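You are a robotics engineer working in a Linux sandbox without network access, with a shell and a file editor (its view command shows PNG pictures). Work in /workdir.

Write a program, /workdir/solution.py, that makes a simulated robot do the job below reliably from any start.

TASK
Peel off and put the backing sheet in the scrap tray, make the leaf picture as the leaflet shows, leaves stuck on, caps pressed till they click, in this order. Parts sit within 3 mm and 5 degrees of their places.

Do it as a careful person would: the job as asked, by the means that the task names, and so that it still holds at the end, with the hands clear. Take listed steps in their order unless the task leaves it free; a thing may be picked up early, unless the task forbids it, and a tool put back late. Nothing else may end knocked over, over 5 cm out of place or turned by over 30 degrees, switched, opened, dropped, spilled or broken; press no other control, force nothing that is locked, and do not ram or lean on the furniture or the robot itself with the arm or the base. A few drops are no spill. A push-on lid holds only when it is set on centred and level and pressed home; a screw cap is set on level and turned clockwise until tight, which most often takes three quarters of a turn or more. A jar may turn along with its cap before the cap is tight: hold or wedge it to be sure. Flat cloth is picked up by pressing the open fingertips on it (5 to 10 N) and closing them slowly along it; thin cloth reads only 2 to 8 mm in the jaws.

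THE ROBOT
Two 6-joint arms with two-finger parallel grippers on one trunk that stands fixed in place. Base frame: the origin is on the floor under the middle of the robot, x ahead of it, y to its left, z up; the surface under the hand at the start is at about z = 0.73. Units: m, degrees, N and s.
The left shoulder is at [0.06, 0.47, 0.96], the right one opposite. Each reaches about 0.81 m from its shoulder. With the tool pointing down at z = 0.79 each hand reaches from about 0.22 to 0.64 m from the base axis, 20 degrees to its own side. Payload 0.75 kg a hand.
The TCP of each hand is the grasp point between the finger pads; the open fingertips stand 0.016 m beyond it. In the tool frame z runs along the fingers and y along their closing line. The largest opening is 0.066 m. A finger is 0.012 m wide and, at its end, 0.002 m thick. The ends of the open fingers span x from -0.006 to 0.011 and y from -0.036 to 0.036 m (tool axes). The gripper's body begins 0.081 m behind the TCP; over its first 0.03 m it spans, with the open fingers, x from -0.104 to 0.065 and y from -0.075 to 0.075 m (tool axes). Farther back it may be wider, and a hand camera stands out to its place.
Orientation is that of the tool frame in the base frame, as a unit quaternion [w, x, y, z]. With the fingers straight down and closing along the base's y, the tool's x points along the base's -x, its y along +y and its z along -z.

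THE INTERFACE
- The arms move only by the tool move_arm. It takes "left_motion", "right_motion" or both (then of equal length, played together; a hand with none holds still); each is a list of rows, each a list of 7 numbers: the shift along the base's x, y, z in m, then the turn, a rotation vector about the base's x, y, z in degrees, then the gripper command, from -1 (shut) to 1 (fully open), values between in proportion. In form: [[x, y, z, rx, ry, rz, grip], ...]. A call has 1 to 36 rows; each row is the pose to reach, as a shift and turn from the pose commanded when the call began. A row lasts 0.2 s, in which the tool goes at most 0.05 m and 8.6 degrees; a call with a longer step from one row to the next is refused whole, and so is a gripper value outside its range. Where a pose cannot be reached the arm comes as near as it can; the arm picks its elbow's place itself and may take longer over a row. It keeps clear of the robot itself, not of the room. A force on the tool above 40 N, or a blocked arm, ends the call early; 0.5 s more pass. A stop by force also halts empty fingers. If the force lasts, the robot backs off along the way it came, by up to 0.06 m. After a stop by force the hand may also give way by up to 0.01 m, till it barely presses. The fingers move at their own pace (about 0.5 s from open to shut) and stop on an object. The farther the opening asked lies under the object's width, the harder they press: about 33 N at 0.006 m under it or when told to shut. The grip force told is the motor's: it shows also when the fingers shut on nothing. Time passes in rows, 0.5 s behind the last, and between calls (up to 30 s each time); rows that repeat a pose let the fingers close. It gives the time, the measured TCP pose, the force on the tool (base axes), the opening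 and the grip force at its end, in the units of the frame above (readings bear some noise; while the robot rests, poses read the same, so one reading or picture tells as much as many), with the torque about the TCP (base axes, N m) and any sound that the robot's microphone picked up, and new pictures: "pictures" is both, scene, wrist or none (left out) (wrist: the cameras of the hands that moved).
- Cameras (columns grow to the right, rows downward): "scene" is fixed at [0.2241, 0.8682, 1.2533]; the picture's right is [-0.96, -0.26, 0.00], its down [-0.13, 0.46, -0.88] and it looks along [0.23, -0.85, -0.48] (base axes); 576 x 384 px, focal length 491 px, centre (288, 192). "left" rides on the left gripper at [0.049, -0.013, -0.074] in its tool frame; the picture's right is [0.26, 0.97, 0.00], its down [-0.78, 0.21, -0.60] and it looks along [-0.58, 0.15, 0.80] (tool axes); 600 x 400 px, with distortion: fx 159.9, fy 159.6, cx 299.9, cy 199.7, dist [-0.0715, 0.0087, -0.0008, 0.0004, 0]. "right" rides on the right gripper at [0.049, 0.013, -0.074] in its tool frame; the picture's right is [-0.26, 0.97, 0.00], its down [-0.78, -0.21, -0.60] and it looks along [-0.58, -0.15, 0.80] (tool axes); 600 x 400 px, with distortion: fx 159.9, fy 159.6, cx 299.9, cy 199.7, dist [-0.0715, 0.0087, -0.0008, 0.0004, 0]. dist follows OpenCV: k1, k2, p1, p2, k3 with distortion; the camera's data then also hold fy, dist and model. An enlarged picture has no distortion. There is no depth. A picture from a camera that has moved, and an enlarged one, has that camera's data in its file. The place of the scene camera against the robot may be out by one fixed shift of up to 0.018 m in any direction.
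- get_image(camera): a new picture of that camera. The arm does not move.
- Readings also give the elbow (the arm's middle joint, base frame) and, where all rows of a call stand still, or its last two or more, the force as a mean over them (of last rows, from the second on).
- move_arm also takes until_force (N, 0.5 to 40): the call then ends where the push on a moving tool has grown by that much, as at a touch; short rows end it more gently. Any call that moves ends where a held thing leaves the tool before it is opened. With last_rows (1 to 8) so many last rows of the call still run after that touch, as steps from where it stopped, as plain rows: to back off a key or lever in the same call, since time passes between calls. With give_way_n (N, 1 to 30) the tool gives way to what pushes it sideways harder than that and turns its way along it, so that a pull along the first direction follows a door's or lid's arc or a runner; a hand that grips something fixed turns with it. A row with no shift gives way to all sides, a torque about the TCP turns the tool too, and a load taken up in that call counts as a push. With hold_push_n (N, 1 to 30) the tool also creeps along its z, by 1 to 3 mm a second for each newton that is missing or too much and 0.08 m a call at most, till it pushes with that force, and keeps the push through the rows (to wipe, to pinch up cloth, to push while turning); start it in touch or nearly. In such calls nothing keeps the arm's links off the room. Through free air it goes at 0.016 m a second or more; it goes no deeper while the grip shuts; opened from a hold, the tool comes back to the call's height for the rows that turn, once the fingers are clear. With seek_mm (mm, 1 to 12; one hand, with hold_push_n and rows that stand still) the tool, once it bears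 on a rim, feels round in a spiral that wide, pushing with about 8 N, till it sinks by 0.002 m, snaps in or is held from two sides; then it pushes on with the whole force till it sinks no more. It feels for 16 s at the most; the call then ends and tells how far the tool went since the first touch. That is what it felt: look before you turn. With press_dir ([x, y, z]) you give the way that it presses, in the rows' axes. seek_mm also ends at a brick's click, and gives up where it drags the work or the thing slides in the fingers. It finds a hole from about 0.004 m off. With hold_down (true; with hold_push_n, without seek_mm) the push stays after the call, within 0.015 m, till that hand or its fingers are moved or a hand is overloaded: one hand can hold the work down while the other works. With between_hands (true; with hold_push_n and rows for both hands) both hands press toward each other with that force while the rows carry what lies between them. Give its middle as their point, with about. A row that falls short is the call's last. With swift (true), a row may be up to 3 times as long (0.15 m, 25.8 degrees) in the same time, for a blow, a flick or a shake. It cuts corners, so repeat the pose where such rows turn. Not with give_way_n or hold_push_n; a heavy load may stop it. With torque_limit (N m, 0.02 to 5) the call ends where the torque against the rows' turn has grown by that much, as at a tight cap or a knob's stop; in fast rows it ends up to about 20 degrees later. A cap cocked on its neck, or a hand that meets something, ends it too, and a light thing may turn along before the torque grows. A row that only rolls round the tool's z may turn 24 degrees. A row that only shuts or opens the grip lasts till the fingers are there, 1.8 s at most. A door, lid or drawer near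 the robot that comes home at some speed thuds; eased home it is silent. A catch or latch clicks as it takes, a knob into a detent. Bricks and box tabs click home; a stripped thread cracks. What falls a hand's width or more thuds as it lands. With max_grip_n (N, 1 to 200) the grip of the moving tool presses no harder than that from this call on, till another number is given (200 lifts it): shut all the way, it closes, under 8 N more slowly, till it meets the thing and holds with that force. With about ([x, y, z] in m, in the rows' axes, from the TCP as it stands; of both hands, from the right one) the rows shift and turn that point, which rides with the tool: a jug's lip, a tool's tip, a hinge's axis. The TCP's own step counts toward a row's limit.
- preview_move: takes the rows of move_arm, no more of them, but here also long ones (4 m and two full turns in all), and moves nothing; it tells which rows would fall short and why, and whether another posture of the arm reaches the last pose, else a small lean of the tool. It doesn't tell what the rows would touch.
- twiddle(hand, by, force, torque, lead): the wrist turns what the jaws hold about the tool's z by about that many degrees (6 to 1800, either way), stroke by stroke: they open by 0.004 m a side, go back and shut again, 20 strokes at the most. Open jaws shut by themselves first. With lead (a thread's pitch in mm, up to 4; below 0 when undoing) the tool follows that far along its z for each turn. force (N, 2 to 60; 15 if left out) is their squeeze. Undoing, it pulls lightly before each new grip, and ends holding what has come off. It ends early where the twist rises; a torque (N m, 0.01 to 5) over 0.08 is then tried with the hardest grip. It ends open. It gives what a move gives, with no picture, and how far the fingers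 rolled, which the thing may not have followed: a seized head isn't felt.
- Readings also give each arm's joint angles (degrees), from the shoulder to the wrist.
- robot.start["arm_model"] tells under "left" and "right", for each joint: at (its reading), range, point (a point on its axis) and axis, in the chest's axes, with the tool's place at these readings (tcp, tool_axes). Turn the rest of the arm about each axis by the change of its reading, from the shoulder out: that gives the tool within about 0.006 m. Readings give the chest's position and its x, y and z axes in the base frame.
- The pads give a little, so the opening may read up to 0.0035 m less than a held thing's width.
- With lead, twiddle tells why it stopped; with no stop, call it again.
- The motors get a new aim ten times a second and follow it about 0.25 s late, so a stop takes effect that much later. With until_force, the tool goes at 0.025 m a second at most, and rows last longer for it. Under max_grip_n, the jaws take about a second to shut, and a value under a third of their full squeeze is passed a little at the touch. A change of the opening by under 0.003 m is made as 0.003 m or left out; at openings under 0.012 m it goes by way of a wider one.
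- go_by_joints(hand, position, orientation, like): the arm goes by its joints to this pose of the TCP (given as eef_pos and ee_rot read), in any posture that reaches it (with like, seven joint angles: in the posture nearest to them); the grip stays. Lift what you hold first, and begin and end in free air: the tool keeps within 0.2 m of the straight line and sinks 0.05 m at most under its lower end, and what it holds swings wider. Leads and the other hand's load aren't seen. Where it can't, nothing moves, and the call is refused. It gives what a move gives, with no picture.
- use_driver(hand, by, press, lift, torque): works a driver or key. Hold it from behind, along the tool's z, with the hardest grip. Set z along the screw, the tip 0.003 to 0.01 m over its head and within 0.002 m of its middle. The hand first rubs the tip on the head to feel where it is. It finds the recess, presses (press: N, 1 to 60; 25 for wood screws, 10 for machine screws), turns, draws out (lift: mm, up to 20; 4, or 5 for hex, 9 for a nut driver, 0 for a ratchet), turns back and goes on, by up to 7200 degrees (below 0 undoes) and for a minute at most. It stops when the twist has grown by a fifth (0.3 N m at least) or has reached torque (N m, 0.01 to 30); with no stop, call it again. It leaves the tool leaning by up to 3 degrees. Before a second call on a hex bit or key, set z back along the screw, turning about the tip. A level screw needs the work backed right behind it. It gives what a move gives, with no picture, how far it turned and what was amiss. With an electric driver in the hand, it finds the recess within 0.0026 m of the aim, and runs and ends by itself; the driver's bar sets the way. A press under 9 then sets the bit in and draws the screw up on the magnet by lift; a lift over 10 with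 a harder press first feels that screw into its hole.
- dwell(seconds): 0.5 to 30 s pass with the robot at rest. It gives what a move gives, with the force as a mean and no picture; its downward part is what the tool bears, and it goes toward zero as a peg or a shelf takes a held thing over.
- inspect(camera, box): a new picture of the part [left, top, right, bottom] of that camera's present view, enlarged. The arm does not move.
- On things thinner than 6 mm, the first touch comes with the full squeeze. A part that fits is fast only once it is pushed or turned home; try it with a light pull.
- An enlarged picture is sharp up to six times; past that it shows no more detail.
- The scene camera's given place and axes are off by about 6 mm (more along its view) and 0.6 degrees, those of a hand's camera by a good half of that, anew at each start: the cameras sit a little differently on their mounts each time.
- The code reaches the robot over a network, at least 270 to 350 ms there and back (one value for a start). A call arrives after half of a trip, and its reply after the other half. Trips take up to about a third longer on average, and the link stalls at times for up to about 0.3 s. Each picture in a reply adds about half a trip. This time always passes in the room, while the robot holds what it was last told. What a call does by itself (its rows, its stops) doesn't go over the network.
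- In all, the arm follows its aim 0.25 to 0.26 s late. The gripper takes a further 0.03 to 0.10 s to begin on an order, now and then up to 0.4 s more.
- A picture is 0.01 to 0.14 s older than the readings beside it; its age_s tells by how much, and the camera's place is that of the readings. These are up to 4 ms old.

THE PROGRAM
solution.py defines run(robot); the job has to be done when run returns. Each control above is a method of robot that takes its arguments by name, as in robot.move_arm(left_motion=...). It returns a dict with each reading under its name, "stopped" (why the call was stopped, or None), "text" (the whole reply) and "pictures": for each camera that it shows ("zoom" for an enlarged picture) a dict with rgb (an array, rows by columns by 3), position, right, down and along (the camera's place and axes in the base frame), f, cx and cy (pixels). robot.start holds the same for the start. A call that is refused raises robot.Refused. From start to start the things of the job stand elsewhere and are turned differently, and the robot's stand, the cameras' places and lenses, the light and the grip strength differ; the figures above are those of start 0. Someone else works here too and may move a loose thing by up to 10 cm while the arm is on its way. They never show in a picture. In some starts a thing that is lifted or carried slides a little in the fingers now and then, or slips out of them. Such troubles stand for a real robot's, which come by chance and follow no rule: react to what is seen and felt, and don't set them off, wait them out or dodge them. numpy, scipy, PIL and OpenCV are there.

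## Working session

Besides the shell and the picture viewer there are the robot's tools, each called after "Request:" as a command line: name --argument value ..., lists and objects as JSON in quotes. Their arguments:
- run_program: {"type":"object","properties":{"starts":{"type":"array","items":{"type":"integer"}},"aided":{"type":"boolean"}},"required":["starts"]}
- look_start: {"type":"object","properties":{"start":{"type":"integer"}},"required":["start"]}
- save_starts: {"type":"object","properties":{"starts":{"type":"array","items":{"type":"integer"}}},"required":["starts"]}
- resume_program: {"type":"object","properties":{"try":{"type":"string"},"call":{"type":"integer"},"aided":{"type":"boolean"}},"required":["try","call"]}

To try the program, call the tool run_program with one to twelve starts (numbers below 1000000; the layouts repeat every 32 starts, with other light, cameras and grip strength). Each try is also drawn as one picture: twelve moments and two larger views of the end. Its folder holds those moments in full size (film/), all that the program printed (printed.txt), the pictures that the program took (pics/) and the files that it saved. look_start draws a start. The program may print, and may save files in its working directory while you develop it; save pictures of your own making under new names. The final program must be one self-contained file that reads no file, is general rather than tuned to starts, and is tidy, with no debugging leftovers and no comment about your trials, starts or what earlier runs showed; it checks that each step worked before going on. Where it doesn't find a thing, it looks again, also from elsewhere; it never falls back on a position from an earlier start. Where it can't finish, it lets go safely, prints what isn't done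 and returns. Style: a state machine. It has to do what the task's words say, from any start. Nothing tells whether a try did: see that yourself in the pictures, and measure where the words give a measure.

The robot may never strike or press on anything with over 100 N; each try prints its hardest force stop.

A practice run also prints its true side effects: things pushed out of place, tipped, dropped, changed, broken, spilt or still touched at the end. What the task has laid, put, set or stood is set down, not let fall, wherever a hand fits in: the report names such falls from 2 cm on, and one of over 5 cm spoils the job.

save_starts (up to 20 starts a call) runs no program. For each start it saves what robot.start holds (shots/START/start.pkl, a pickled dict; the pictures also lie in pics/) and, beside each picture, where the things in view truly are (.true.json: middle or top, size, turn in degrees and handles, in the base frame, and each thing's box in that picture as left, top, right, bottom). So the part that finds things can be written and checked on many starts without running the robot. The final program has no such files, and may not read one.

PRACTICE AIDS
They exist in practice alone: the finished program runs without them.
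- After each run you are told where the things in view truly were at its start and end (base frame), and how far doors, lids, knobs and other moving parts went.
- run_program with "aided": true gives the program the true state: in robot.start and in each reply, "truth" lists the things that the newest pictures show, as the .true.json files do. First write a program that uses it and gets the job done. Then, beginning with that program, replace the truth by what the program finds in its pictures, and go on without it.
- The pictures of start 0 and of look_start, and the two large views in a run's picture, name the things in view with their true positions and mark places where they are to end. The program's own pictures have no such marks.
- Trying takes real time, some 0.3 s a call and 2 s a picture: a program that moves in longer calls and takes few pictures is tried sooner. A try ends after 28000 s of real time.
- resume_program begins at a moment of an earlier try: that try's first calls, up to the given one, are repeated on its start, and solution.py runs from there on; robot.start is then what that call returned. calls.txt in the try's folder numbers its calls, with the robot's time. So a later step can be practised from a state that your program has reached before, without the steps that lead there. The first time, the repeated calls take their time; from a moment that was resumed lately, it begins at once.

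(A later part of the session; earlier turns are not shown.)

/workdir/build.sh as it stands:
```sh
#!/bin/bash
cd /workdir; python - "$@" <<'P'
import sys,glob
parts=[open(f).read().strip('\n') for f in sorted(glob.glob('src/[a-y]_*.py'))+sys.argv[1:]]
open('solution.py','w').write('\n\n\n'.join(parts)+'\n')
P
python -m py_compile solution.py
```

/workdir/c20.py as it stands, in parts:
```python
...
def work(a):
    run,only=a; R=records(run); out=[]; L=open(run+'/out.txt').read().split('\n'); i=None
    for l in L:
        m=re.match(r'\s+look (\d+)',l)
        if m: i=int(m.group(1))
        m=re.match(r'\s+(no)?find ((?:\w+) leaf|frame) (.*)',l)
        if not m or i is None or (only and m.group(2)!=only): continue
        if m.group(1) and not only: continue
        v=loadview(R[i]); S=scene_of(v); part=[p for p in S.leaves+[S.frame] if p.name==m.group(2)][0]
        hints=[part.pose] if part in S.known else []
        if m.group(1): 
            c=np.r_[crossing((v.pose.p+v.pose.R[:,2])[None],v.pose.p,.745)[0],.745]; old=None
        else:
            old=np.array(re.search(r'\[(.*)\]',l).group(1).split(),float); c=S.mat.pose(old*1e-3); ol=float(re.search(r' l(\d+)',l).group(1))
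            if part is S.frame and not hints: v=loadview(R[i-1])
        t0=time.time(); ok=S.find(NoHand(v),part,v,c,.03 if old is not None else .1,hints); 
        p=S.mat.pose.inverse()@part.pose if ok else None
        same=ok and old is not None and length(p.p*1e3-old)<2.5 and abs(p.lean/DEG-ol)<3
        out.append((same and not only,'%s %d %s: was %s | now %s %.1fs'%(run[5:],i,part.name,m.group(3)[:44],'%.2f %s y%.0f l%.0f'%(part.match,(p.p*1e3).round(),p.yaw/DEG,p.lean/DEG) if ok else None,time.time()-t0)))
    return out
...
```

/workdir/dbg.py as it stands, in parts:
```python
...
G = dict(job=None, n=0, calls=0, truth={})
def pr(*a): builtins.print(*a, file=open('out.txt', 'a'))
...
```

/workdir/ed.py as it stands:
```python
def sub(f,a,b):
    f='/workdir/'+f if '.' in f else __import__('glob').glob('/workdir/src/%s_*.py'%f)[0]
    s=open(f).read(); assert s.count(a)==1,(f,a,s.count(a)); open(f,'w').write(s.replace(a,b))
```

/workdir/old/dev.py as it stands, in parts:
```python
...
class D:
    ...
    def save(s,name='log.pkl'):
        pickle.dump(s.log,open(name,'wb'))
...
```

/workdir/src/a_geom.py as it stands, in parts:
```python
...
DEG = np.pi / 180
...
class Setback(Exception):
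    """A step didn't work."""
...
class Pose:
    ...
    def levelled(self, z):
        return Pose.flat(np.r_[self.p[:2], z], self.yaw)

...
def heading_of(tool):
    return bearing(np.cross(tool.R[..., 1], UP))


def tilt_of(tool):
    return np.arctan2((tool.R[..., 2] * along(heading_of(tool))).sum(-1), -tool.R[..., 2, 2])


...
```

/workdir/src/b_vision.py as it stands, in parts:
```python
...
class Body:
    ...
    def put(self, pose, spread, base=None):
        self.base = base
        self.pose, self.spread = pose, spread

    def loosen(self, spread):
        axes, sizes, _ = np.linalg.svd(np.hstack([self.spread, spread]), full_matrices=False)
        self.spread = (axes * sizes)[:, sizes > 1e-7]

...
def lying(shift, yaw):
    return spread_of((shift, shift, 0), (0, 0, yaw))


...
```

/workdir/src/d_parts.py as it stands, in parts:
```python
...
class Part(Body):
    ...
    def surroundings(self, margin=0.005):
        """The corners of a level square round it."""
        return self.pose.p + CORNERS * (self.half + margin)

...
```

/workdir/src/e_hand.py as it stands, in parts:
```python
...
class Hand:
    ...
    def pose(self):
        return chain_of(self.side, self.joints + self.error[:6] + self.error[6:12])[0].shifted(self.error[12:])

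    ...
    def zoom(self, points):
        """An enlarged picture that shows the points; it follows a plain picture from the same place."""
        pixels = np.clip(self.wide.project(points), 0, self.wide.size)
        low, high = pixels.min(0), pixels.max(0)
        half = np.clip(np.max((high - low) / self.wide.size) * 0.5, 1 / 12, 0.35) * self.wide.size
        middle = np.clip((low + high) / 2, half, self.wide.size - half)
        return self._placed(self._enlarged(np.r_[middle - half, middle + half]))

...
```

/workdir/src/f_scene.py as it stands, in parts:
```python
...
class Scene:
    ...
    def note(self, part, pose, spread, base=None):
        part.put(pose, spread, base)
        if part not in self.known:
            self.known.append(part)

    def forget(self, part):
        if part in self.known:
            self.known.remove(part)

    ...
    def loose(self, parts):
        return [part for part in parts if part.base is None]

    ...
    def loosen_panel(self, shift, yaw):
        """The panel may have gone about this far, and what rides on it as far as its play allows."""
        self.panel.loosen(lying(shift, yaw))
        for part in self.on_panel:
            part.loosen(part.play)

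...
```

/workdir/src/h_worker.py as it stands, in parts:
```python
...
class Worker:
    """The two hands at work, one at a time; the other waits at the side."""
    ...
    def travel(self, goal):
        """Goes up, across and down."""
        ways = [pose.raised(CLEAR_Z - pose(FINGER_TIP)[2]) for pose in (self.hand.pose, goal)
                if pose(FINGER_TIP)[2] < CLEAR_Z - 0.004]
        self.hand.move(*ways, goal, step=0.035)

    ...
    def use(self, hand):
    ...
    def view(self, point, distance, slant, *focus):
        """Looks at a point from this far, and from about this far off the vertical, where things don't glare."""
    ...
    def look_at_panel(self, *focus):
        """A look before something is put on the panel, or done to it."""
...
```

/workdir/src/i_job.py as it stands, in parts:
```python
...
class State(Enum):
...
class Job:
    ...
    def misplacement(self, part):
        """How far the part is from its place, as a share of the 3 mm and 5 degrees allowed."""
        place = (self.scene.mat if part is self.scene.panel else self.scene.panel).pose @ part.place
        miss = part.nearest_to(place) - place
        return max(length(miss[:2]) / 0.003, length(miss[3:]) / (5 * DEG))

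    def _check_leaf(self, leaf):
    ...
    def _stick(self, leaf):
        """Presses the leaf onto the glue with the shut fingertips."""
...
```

```bash
cd /workdir && for r in 057_start213 058_start229; do ls runs/$r/pics | grep png | tail -8 | tr '\n' ' '; echo; done; python - <<'P'
import glob,os,numpy as np,cv2
from PIL import Image
W=Image.new('RGB',(1800,1200))
for k,r in enumerate(['057_start213','058_start229']):
    fs=sorted(glob.glob('runs/%s/pics/*zoom.png'%r))[-1:]
    m=Image.open(fs[0]).convert('RGB').resize((900*2//2*1,600),Image.LANCZOS); W.paste(m,(k*900,0))
    a=np.array(Image.open(fs[0]).convert('RGB')).astype(int); g=((a[...,1]>a[...,0]+15)&(a[...,1]>a[...,2]+60)); y,x=[int(np.median(v)) for v in np.nonzero(g)]
    W.paste(Image.open(fs[0]).convert('RGB').crop((x-75,y-50,x+75,y+50)).resize((900,600),Image.LANCZOS),(k*900,600))
W.save('/tmp/m.png')
P
cat src/e_hand.py
```

```text
978_left.png 979_zoom.png 982_left.png 983_zoom.png 987_left.png 988_zoom.png 991_left.png 992_zoom.png 
807_zoom.png 810_left.png 811_zoom.png 823_left.png 826_left.png 827_zoom.png 828_left.png 829_zoom.png 
# ---------------------------------------------------------------- the hands

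OFFSET_SIGMA = np.array([2.5, 1.2, 1.8, 3.0, 2.0, 2.5]) * DEG
PLAY_SIGMA = np.array([0.08, 0.2, 0.2, 0.25, 0.3, 0.4]) * DEG
SHIFT_SIGMA = np.array([0.015, 0.015, 0.004])
SCATTER = np.array([0.055, 0.13, 0.25, 0.1, 0.18, 0.12]) * DEG
STIFFNESS = np.array([2.5, 4.5, 4.8, 1.2, 2.6, 1.0]) / DEG
FINGER_BOX = [210, 100, 390, 220]
TRUNK_X = 0.148
HAND_CORNERS = np.array([(0.094, 0.025, -0.092), (0.094, -0.025, -0.092), (0.028, 0.102, -0.07),
                         (0.028, -0.102, -0.07), (0.053, 0, -0.185)])


class Link:
    """The robot, its newest readings, and how many clicks it has heard."""

    def __init__(self, robot):
        self.robot = robot
        self.readings = dict(robot.start)
        self.clicks = 0

    def call(self, control, **arguments):
        try:
            reply = getattr(self.robot, control)(**arguments)
        except self.robot.Refused as refusal:
            raise Setback(f"the robot refused {control}: {refusal}")
        self.readings.update(reply)
        self.clicks += any(line.startswith("heard") and ("snap" in line or "click" in line)
                           for line in reply["text"].splitlines())
        return reply


def friction(joints):
    """How far each joint trails its aim while it slides."""
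    reach = np.sin(joints[1] + 0.2) + np.sin(joints[1] + joints[2])
    return np.array([0.12, 0.2 + 0.43 * reach, 0.5, 0.17, 0.25, 0.12]) * DEG - 0.8 * SCATTER


def between(start, end, shares, point):
    """Tool poses that take a point of the tool straight from start to end, never turning to face the robot."""
    a, b = heading_of(start), heading_of(end)
    first, last = turn(-UP * a) @ start.R, turn(-UP * b) @ end.R
    axes = turn(times(a + shares * (b - a), UP)) @ turn(times(shares, turn_of(last @ first.T))) @ first
    return Pose(start(point) + times(shares, end(point) - start(point)), axes) @ Pose(-point)


class Hand:
    """One arm with its gripper and camera.

    The joints' readings are off by a fixed part and by play; both are estimated from pictures, so that
    pose is where the tool truly is. The joints are soft: each is aimed ahead by its friction and by its sag,
    which is learnt from the readings. hold is the pose of the held part in the tool frame."""

    def __init__(self, link, side):
        self.link, self.side, self.sign = link, side, np.sign(SHOULDER[side][1])
        self.mount, self.wide, self.calibrated, self.located = None, None, False, False
        self.error = np.zeros(15)
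        self.covariance = np.diag(np.r_[OFFSET_SIGMA, PLAY_SIGMA, SHIFT_SIGMA] ** 2)
        self.joints = self.aim = joints_of(side, self._read_pose())
        self.sag = np.zeros(6)
        self.opening = OPENING
        self.held, self.hold = None, None

    def reading(self, name):
        return self.link.readings[f"{self.side}_{name}"]

    def _read_pose(self):
        return Pose(self.reading("eef_pos"), Rotation.from_quat(np.roll(self.reading("ee_rot"), -1)).as_matrix())

    @property
    def gap(self):
        return self.reading("finger_gap")

    @property
    def pose(self):
        return chain_of(self.side, self.joints + self.error[:6] + self.error[6:12])[0].shifted(self.error[12:])

    def joints_for(self, tool):
        return joints_of(self.side, tool.shifted(-self.error[12:])) - self.error[:6] - self.error[6:12]

    def strain(self, tools):
        """0 where the arm takes a pose with ease, 1 at the limit of a joint or close to the trunk."""
        joints = self.joints_for(tools)
        _, shoulder, elbow, roll, pitch, twist = np.moveaxis(joints, -1, 0) / DEG
        room = chain_of(self.side, joints)[0][..., None](HAND_CORNERS)[..., 0].min(-1) - TRUNK_X
        beyond = length(tools((0, 0, -HAND_LENGTH)) - SHOULDER[self.side]) - 0.59
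        limits = [(shoulder - 52) / 16, (55 - elbow) / 27, (elbow - 140) / 25, (abs(roll) - 40) / 40,
                  (25 - pitch) / 13, (pitch - 100) / 20, abs(twist) / 1500, (abs(twist) - 135) / 30,
                  (0.04 - room) / 0.03, (abs(heading_of(tools)) / DEG - 85) / 45]
        return np.max(limits, 0) + 30 * np.maximum(beyond, 0)

    def _moved_to(self, joints):
        """Takes new joint readings; the further a joint went, the less is known of its play."""
        travel = np.abs(joints - self.joints)
        kept = np.exp(-travel / (3 * DEG))
        fade = np.r_[np.ones(6), kept, np.ones(3)]
        noise = np.r_[travel * 0.002 * DEG, PLAY_SIGMA ** 2 * (1 - kept ** 2), np.zeros(3)]
        self.error = self.error * fade
        self.covariance = self.covariance * np.outer(fade, fade) + np.diag(noise)
        self.joints = joints

    def _play(self, aims, **options):
        """Runs rows that take the joints' aim through these values."""
        start, tools = chain_of(self.side, self.aim)[0], chain_of(self.side, aims)[0]
        twists = np.array([np.zeros(6)] + [tools[row] - start for row in range(len(aims))])
        rows = []
        for last, twist in zip(twists, twists[1:]):
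            count = int(max(length((twist - last)[:3]) / 0.045, length((twist - last)[3:]) / (8 * DEG))) + 1
            rows += [[*t[:3], *t[3:] / DEG, 2 * self.opening / OPENING - 1]
                     for t in np.linspace(last, twist, count + 1)[1:]]
        reply = self.link.call("move_arm", **{f"{self.side}_motion": np.array(rows).tolist()}, **options)
        self._moved_to(joints_of(self.side, self._read_pose()))
        self.aim = self.joints if reply["stopped"] else aims[-1]
        if reply["stopped"]:
            raise Setback(f"the {self.side} arm was stopped: {reply['stopped']}")
        return reply

    def _drive(self, path, trust, loads=0.0, **options):
        """Takes the joints along the path, aiming ahead of each moving one by its friction and its load."""
        here, lead, aims = self.joints, np.zeros(6), []
        for joints in path:
            going = np.abs(joints - here) > 0.01 * DEG
            lead = np.where(going, np.sign(joints - here) * friction(joints), lead)
            here = np.where(going, joints, here)
            aims.append(here + self.sag + lead)
        reply = self._play(np.array(aims) + loads / STIFFNESS, **options)
        if "out of reach" in reply["text"]:
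            self.aim = self.joints + self.sag
        else:
            self.sag = self.sag + trust * (here - self.joints)
        return reply

    def move(self, *goals, step=0.02, trust=0.9):
        """Takes the fingertips along straight lines through the goals, easing into each."""
        path, start = [], self.pose
        for goal in goals:
            swing = abs(heading_of(goal) - heading_of(start)) + length(goal.R[2] - start.R[2])
            count = int(max(length(goal.p - start.p) / step, swing / (6 * DEG))) + 1
            shares = np.r_[np.arange(1, count), count - np.array([0.4, 0.12, 0])] / count
            path += list(self.joints_for(between(start, goal, shares, FINGER_TIP)))
            start = goal
        for rows in np.array_split(path, len(path) // (9 if self.held else 22) + 1):
            self._drive(rows, trust)

    def miss(self, goal, point):
        """The shift of a point of the tool, and the turn, that are left to go."""
        return np.r_[goal(point) - self.pose(point), (goal - self.pose)[3:]]

    def nudge(self, goal, point, weights, trust=0.35):
        """One small step toward the goal, made with as few joints as will do: each brings its scatter."""
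        pose, jacobian = chain_of(self.side, self.joints)
        effect = np.vstack([jacobian[:3] + np.cross(jacobian[3:].T, pose.R @ point).T, jacobian[3:]]) / weights[:, None]
        wanted, best = self.miss(goal, point) / weights, (np.inf, None)
        for used in np.ndindex((2,) * 6):
            columns = effect * used
            step = np.linalg.solve(columns.T @ columns + 1000 * np.eye(6), columns.T @ wanted)
            left = length(wanted - effect @ step)
            cost = left ** 2 + 100 * max(left - 0.7, 0) + np.sum((columns * SCATTER) ** 2)
            if cost < best[0]:
                best = (cost, step)
        return self._drive([self.joints + best[1]], trust)

    def settle(self, goal, point=FINGER_TIP, across=0.0007, height=0.001, angle=1.0 * DEG):
        """Steps a point of the tool to the goal, within tolerances that widen if it takes long.

        It ends early if the tool bears on something."""
        weights, sag = np.array([across, across, height, angle, angle, angle]), self.sag
        for count in range(12):
            miss = self.miss(goal, point)
            if length(miss / weights) < max(1, 0.4 + 0.12 * count):
                return
            if count > 2 and (miss[2] < -0.0045 or (miss[2] < 0 and self.reading("contact_force")[2] > 21)):
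                break
            self.nudge(goal, point, weights)
        self.sag = sag
        if length(self.miss(goal, point) / weights) > 3:
            raise Setback(f"the {self.side} hand doesn't get where it should")

    def press(self, goal, point, force):
        """Goes toward the goal and then builds up a downward push at a point of the tool."""
        path = self.joints_for(between(self.pose, goal, np.minimum(np.arange(1, 9) / 3, 1), point))
        pose, jacobian = chain_of(self.side, path[-1])
        load = jacobian.T @ np.r_[-UP, np.cross(pose.R @ point, -UP)]
        return self._drive(path, 0, times(force * np.clip((np.arange(8) - 2) / 4, 0, 1), load))

    def relax(self):
        return self._drive([self.joints] * 2, 0)

    def open_to(self, gap):
        if gap != self.opening:
            self.opening = gap
            self.relax()

    def _placed(self, view):
        view.pose = self.pose @ self.mount @ Pose(R=self.wide.told.R.T @ view.told.R)
        for solid in finger_solids(self.gap):
            view.hide(self.pose(solid))
        return view

    def _enlarged(self, box):
        return View(self.link.call("inspect", camera=self.side, box=[int(v) for v in box])["pictures"]["zoom"])

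    def picture(self):
        self.wide = View(self._drive([self.joints], 0, pictures="wrist")["pictures"][self.side])
        self.mount = self.mount or self._read_pose().inverse() @ self.wide.told
        return self._placed(self.wide)

    def zoom(self, points):
        """An enlarged picture that shows the points; it follows a plain picture from the same place."""
        pixels = np.clip(self.wide.project(points), 0, self.wide.size)
        low, high = pixels.min(0), pixels.max(0)
        half = np.clip(np.max((high - low) / self.wide.size) * 0.5, 1 / 12, 0.35) * self.wide.size
        middle = np.clip((low + high) / 2, half, self.wide.size - half)
        return self._placed(self._enlarged(np.r_[middle - half, middle + half]))

    def calibrate(self):
        """Finds how the camera sits on the hand, from where it sees the fingertips."""
        self.picture()
        view = self._enlarged(FINGER_BOX)
        fingers = Body(Pose(), outline=finger_edges(self.gap))

        def fit_from(place):
            camera = Body(Pose(place, self.mount.R), spread_of(0.004, 0.007))
            view.pose = camera.pose @ Pose(R=self.wide.told.R.T @ view.told.R)
            fit_edges([view], [fingers], camera)
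            return fingers.support, camera.pose

        fits = [fit_from(self.mount.p + shift) for shift in product((-0.008, 0, 0.008), repeat=3)]
        mount = fit_from(max(fits, key=lambda fit: fit[0])[1].p)[1]
        if fingers.match > 0.72:
            self.mount, self.calibrated = mount, True
        return self.calibrated

    def doubt(self, share):
        """Forgets a share of what is known about the arm's errors."""
        self.covariance = self.covariance + np.diag((share * np.r_[OFFSET_SIGMA, PLAY_SIGMA, SHIFT_SIGMA]) ** 2)

    def fit(self, views, bodies, screens=(), tries=16):
        """Fits the bodies and this hand's own pose to its views."""
        jacobian = chain_of(self.side, self.joints)[1]
        root = np.linalg.cholesky(self.covariance)
        carrier = Body(self.pose, np.hstack([jacobian, jacobian, np.eye(6, 3)]) @ root)
        step, covariance = fit_edges(views, bodies, carrier, screens, tries)
        self.error = self.error + root @ step
        self.covariance = root @ covariance @ root.T + np.diag(np.r_[np.zeros(6), (PLAY_SIGMA / 4) ** 2, np.zeros(3)])
```

View /tmp/m.png

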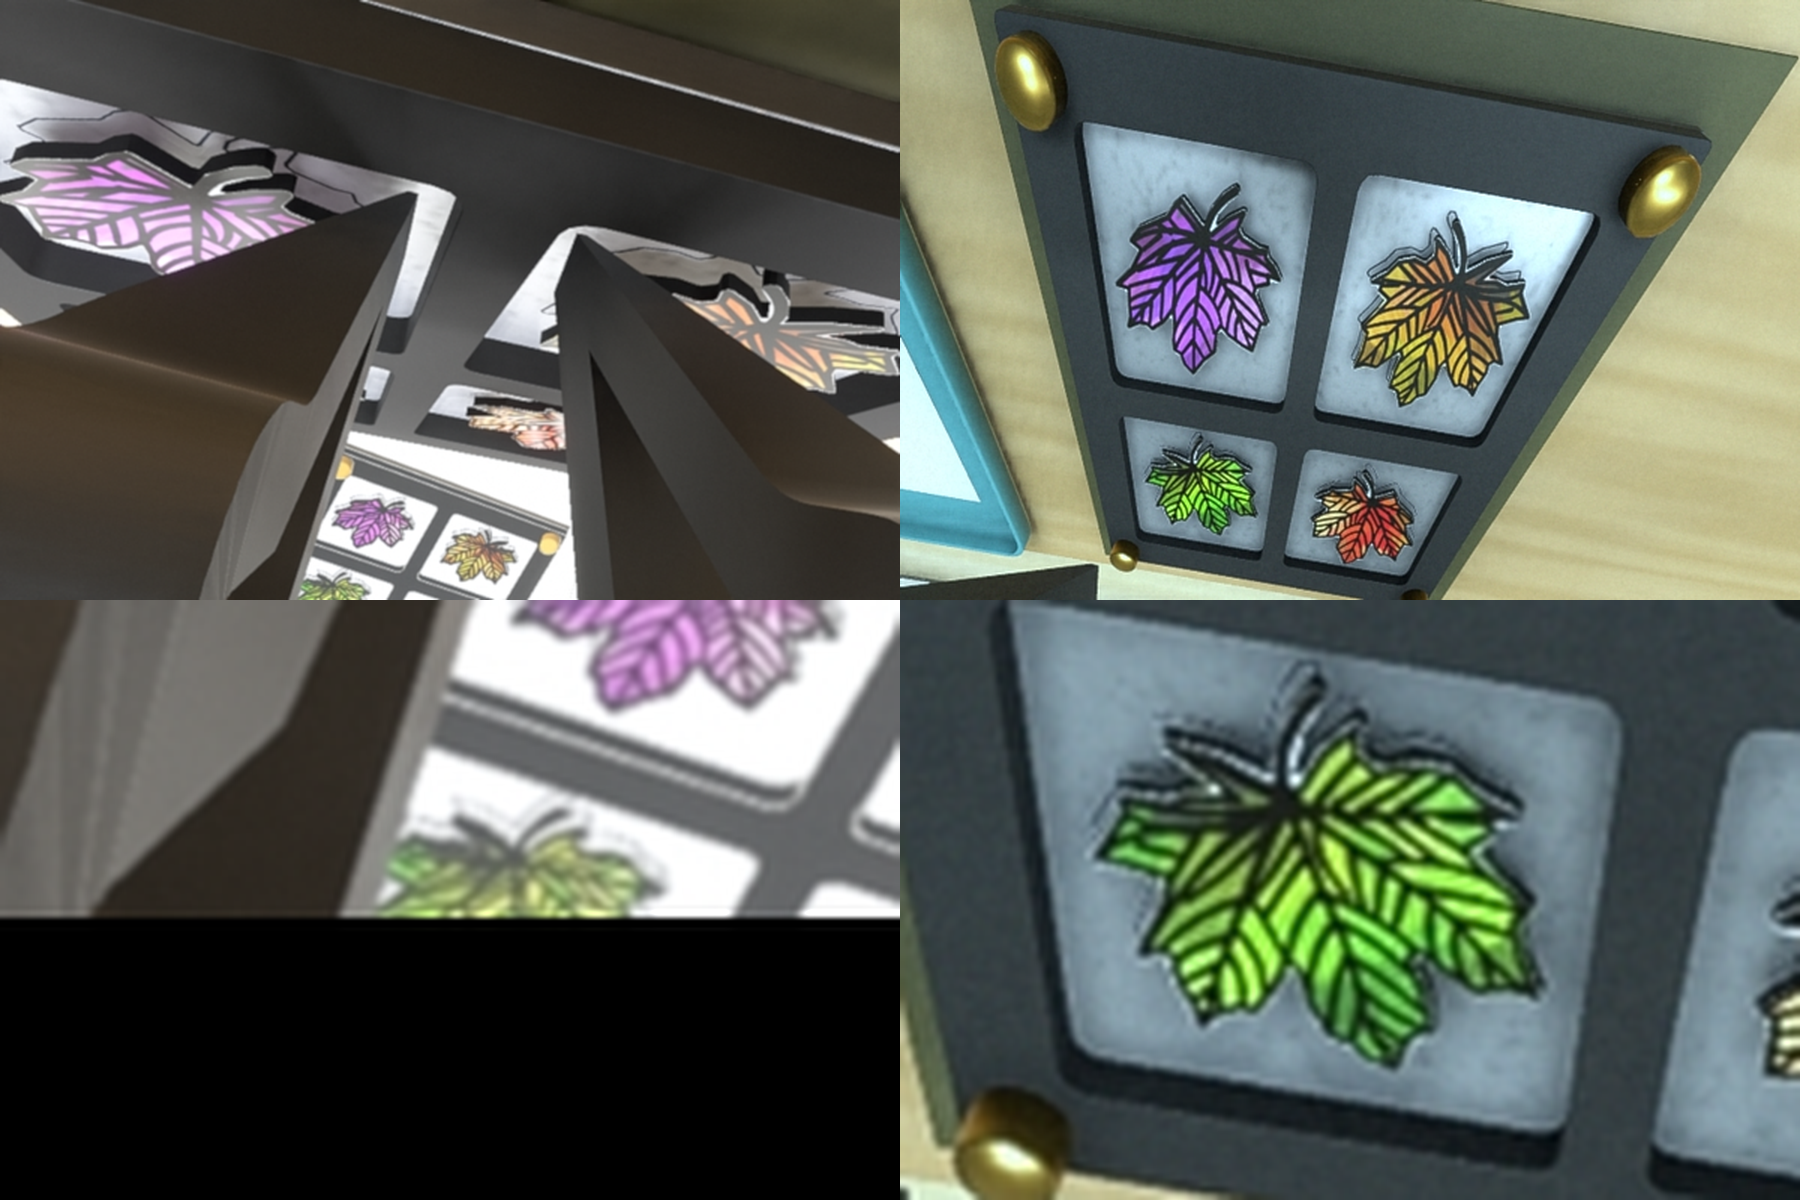

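```bash
cd /workdir && cp -r src old/src_ctx13 && for f in runs/04[4-9]_start*/out.txt runs/056_start*/out.txt; do awk -v f=$f '/^LAY_LEAF/{n=0;s=""} /placed .* leaf/{n++; s=s" | "$0} /!! Setback.*lies off its place/{print f, n, s}' $f; done | sed 's/    placed//g; s/runs\///; s/\/out.txt//' | cut -c1-170; cat src/g_plan.py
```

```text
044_start67 1  |  red leaf 0.72 [-1.8  1.2  0. ]
044_start82 1  |  orange leaf 0.74 [-1.8  1.3  0.3]
045_start100 1  |  green leaf 0.54 [ 0.1 -1.6 -0.2]
045_start102 1  |  red leaf 0.77 [ 1.2 -2.  -0. ]
046_start129 1  |  purple leaf 0.57 [-1.4  1.   0. ]
046_start134 1  |  green leaf 0.60 [ 1.7 -0.5 -0.1]
046_start134 1  |  orange leaf 0.52 [-0.1 -1.6 -0.7]
047_start168 1  |  purple leaf 0.72 [1.5 1.5 0.1]
047_start172 1  |  purple leaf 0.55 [ 1.3 -1.   0.3]
049_start161 2  |  purple leaf 0.48 [-0.4  1.4 -0.5] |  purple leaf 0.59 [-0.6  1.7 -0.6]
049_start165 1  |  purple leaf 0.60 [-0.9  1.6 -0.6]
049_start175 1  |  purple leaf 0.53 [-1.6  0.4 -0.5]
049_start178 1  |  orange leaf 0.68 [-1.6  1.2 -0.3]
# ---------------------------------------------------------------- choosing hands and holds

DETOUR = 0.25
IMPOSSIBLE = 10.0
HEADINGS = np.arange(-120, 121, 10) * DEG

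# A hand takes a part from start to goal; tool is its pose in the frame of the part.
Way = namedtuple("Way", "hand tool start goal cost")
Slide = namedtuple("Slide", "legs panel cost")


def price(effort):
    return effort + 5 * np.maximum(effort - 0.85, 0) + IMPOSSIBLE * (effort > 1.4)


class Planner:
    """Weighs the ways to move a part. An effort of 1 is about the most that an arm can do."""

    def __init__(self, scene, hands):
        self.scene, self.hands = scene, hands

    def efforts(self, part, poses, crowded=True):
        """The effort of each hand and hold (the last two axes) with the part at these poses."""
        tools = poses[..., None] @ part.holds
        crowding = self.scene.crowding(tools, part) if crowded else 0
        return np.stack([np.hypot(hand.strain(tools), crowding) for hand in self.hands], -2)

    def easiest(self, part, poses, crowded=True):
        return self.efforts(part, part.alike(poses), crowded).min(-3)

    @staticmethod
    def cost(part, first, second):
        return part.hold_costs + price(np.maximum(first, second)) + 0.2 * np.minimum(first, second)

    def laying(self, part, panels):
        """The least cost of bringing the part from where it lies to its place, for each pose of the panel."""
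        at_places = self.easiest(part, panels @ part.place, False)
        return self.cost(part, self.easiest(part, part.pose), at_places).min((-2, -1))

    def way(self, part, goal, dragged=False):
        """The best way to the goal or, unless the part is dragged, to a pose that looks like it."""
        starts, goals = part.alike(part.pose), part.alike(goal)
        swings = np.abs(wrap(starts.yaw[:, None] - goals.yaw))
        swings = np.where(np.eye(len(swings), dtype=bool) | (not dragged), swings * part.half, 2 * IMPOSSIBLE)
        costs = self.cost(part, self.efforts(part, starts)[:, None], self.efforts(part, goals, not dragged))
        costs += swings[..., None, None]
        start, end, hand, hold = best = lowest(costs)
        return Way(self.hands[hand], part.holds[hold], starts[start], goals[end], costs[best])

    def free_spots(self, part):
        """Points on the board with room for the part and the fingers."""
        scene, room = self.scene, part.half + 0.018
        points = scene.mat.pose(lattice(np.arange(-0.21, 0.08, 0.024), np.arange(-0.33, 0.331, 0.033),
                                        BOARD_Z - MAT_Z)).reshape(-1, 3)
        bare = scene.floor(points, room, part) < BOARD_Z + 0.0005
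        return points[bare & (scene.board.distance(points) < -room + 0.002)]

    def relay(self, part, goal):
        """The best pose at which to put the part down and take it anew on its way, and the cost of both legs."""
        yaws = np.arange(0, part.symmetry - 1e-6, 20 * DEG)
        stops = Pose.flat(self.free_spots(part)[:, None] + UP * part.thick, yaws).listed()
        if not len(stops.p):
            return None, 2 * IMPOSSIBLE
        at_stops = self.easiest(part, stops, False)
        legs = [self.cost(part, self.easiest(part, end), at_stops).min((-2, -1)) for end in (part.pose, goal)]
        costs = 0.4 * legs[0] + legs[1] + 0.1 * length(stops.p - part.pose.p)
        return stops[costs.argmin()], costs.min() + DETOUR

    def righting(self, cap):
        """The way that turns a fallen cap most nearly upright, to a spot where the hand can lean either way."""
        axis, grip = cap.pose.R[:, 2], Pose(UP * 0.003 - FINGER_TIP)
        headings = np.r_[HEADINGS, wrap(bearing(axis) + np.array([0, np.pi]))]
        skews = np.abs(along(headings + np.pi / 2) @ axis)
        picks = Pose(cap.pose.p, tool_axes(headings[:, None], TILTS)) @ grip
        spots = self.free_spots(cap)[:, None, None] + UP * 0.009
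        puts = Pose(spots, tool_axes(HEADINGS[::2, None], TILTS)) @ grip
        leans = np.abs(wrap(np.arctan2(along(headings) @ axis, axis[2])[:, None, None] + TILTS[:, None] - TILTS))
        turns = 0.4 * leans + np.where(leans < 100 * DEG, np.clip(leans / DEG - 20, 0, 16) / 16, 1 + leans / 4)
        options = []
        for hand in self.hands:
            at_puts = np.hypot(hand.strain(puts), self.scene.crowding(puts, cap)).max(-1)
            put = lowest(at_puts + 0.5 * length(spots[:, 0] - cap.pose.p))
            at_picks = np.hypot(hand.strain(picks), self.scene.crowding(picks, cap))
            effort = price(np.maximum(at_picks, at_puts[put])) + price(3 * skews)[:, None]
            heading, first, last = best = lowest(effort[..., None] + turns)
            tool = cap.pose.inverse() @ picks[heading, first]
            goal = puts[put][last] @ cap.gripped(tool.inverse())
            goal = goal.raised(cap.half * np.sin(goal.lean) + cap.thick * abs(np.cos(goal.lean)) - 0.009)
            way = Way(hand, tool, cap.pose, goal, effort[heading, first])
            options.append((way.cost + turns[best], way))
        return min(options, key=lambda option: option[0])[1]

    def drag(self, handle, starts, goal):
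        """The least cost of sliding the panel, held by the handle, from each of the starts to the goal."""
        first, second = (self.efforts(handle, handle.alike(panel @ handle.local), False) for panel in (starts, goal))
        return self.cost(handle, first, second).min((-3, -2, -1))

    def slides(self):
        """Where the panel can be slid; the first choice is to leave it."""
        scene = self.scene
        slides = [Slide([], scene.panel.pose, 0.0)]
        for legs in self._by_frame() if scene.frame.base else self._by_pins():
            stops = [scene.panel.pose] + [goal for _, goal in legs]
            if legs and all(map(self.clear_for_panel, stops, stops[1:])):
                costs = [DETOUR + 0.2 * self.drag(handle, start, goal) + 0.5 * length(goal.p - start.p)
                         for start, (handle, goal) in zip(stops, legs)]
                slides.append(Slide(legs, stops[-1], sum(costs)))
        return slides, Pose([slide.panel.p for slide in slides], [slide.panel.R for slide in slides])

    def _by_frame(self):
        scene = self.scene
        for x, y in product(np.arange(-0.06, 0.001, 0.02), np.arange(-0.16, 0.161, 0.04)):
            goal = scene.mat.pose @ Pose((x, y, scene.panel.thick))
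            yield [(scene.frame, goal)] * int(length(goal.p - scene.panel.pose.p) > 0.015)

    def _by_pins(self):
        """A pin takes the panel along its own diagonal without turning it. Pushes come before pulls."""
        scene = self.scene
        here = CORNERS[:2] @ scene.mat.pose.inverse()(scene.panel.pose.p) / 2
        for there in product((0, 0.02, 0.03, 0.04, 0.05), repeat=2):
            legs, pose = [], scene.panel.pose
            for amount, index in sorted(zip(there - here, (0, 1))):
                if abs(amount) > 0.009:
                    pose = pose @ Pose(CORNERS[index] * amount)
                    legs.append((scene.pins[index], pose))
            yield legs

    def clear_for_panel(self, start, goal):
        panel = self.scene.panel
        rim = square_edges(panel.half, 0).points
        swept = np.linspace(start(rim), goal(rim), 16)[4:]
        return self.scene.floor(swept, 0.005, panel).max() < MAT_Z + 0.001

    def best_slide(self, steps):
        """The slide that pays best. Each of the steps ahead gives its costs for an array of the panel's poses."""
        slides, panels = self.slides()
        legs = (np.abs((panels.p[:, None] - panels.p) @ self.scene.mat.pose.R @ CORNERS[:2].T) > 0.018).sum(-1)
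        ahead = np.zeros(len(slides))
        for costs_with in reversed(steps):
            ahead = costs_with(panels) ** 2 + (ahead + 1.3 * DETOUR * legs).min(1)
        return slides[np.argmin(ahead + [slide.cost for slide in slides])]

    def next_cap(self, caps, pins):
        """Shares the caps out among the pins. Returns the next cap, its pin, and the slide that comes first."""
        slides, panels = self.slides()
        at_caps = np.array([self.easiest(cap, cap.pose) for cap in caps])
        at_pins = np.array([self.easiest(caps[0], panels @ pin.local @ pin.seat, False) for pin in pins])
        direct = self.cost(Cap, at_caps[:, None, None], at_pins).min((-2, -1))
        relayed = self.cost(Cap, 0.1, at_pins).min((-2, -1)) + DETOUR + 0.1
        pairs = np.minimum(direct, relayed) + [slide.cost for slide in slides]
        each = np.arange(len(caps))
        order = min(permutations(range(len(pins)), len(caps)), key=lambda order: pairs[each, order].min(1).sum())
        costs = pairs[each, order]
        if (costs.argmin(1) == 0).any():
            slide, cap = 0, np.where(costs.argmin(1) == 0, costs[:, 0], np.inf).argmin()
        else:
            slide = np.minimum(costs, costs.min(1, keepdims=True) + DETOUR).sum(0).argmin()
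            cap = (costs[:, slide] - costs.min(1)).argmin()
        return caps[cap], pins[order[cap]], slides[slide]
```

```bash
cd /workdir && cat ed.py && python - <<'P'
from ed import sub
sub('i','''        self.tries[leaf] += 1
        self._check_leaf(leaf)
        self._stick(leaf)
        self._check_leaf(leaf)
        leaf.put(leaf.pose, leaf.spread, scene.panel)
''','''        self.tries[leaf] += 1
        hand, over = worker.hand, worker.hand.pose
        self._check_leaf(leaf, min(0.42 + 0.07 * self.tries[leaf], 0.85))
        worker.use(hand)
        worker.travel(over)
        worker.look_at_panel(leaf.surroundings())
        self._stick(leaf)
        self._check_leaf(leaf, 0.9)
        leaf.put(leaf.pose, leaf.spread, scene.panel)
''')
sub('i','''    def _check_leaf(self, leaf):
        scene = self.scene
        scene.note(leaf, leaf.pose.levelled(scene.panel.top + leaf.thick), lying(0.0015, 3 * DEG))
        self.worker.look_at_panel(leaf.surroundings())
        if leaf.match < 0.3:
            scene.forget(leaf)
            raise Setback(f"the {leaf.name} doesn't show at its place")
        if self.misplacement(leaf) > min(0.4 + 0.12 * self.tries[leaf], 0.9):
''','''    def _check_leaf(self, leaf, allowance):
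        """Looks at the leaf from near by, and measures it from above, where errors of height count for little."""
        worker, scene = self.worker, self.scene
        scene.note(leaf, leaf.pose.levelled(scene.panel.top + leaf.thick), lying(0.0015, 3 * DEG))
        worker.look_at_panel(leaf.surroundings())
        if leaf.match < 0.3:
            scene.forget(leaf)
            raise Setback(f"the {leaf.name} doesn't show at its place")
        leaf.loosen(lying(0.0015, 1 * DEG))
        scene.loosen_panel(0.001, 0.5 * DEG)
        worker.view(scene.panel.pose.p, 0.22, 20 * DEG, scene.panel.surroundings(), leaf.surroundings())
        if self.misplacement(leaf) > allowance:
''')
P
cat > dbg2.py <<'P'
_view0 = Worker.view
def _view1(self, point, distance, slant, *focus):
    j = G['job']
    if j.state is State.LEAVES and len(focus) == 2:
        pr('    CLOSE'); j.misplacement(j.scene.loose(j.scene.leaves)[0])
    r = _view0(self, point, distance, slant, *focus)
    pr('    VIEW', self.hand.side, 'tilt %.0f head %.0f' % (tilt_of(self.hand.pose) / DEG, heading_of(self.hand.pose) / DEG))
    return r
Worker.view = _view1
P
./build.sh dbg.py dbg2.py
```

```text
def sub(f,a,b):
    f='/workdir/'+f if '.' in f else __import__('glob').glob('/workdir/src/%s_*.py'%f)[0]
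    s=open(f).read(); assert s.count(a)==1,(f,a,s.count(a)); open(f,'w').write(s.replace(a,b))
```

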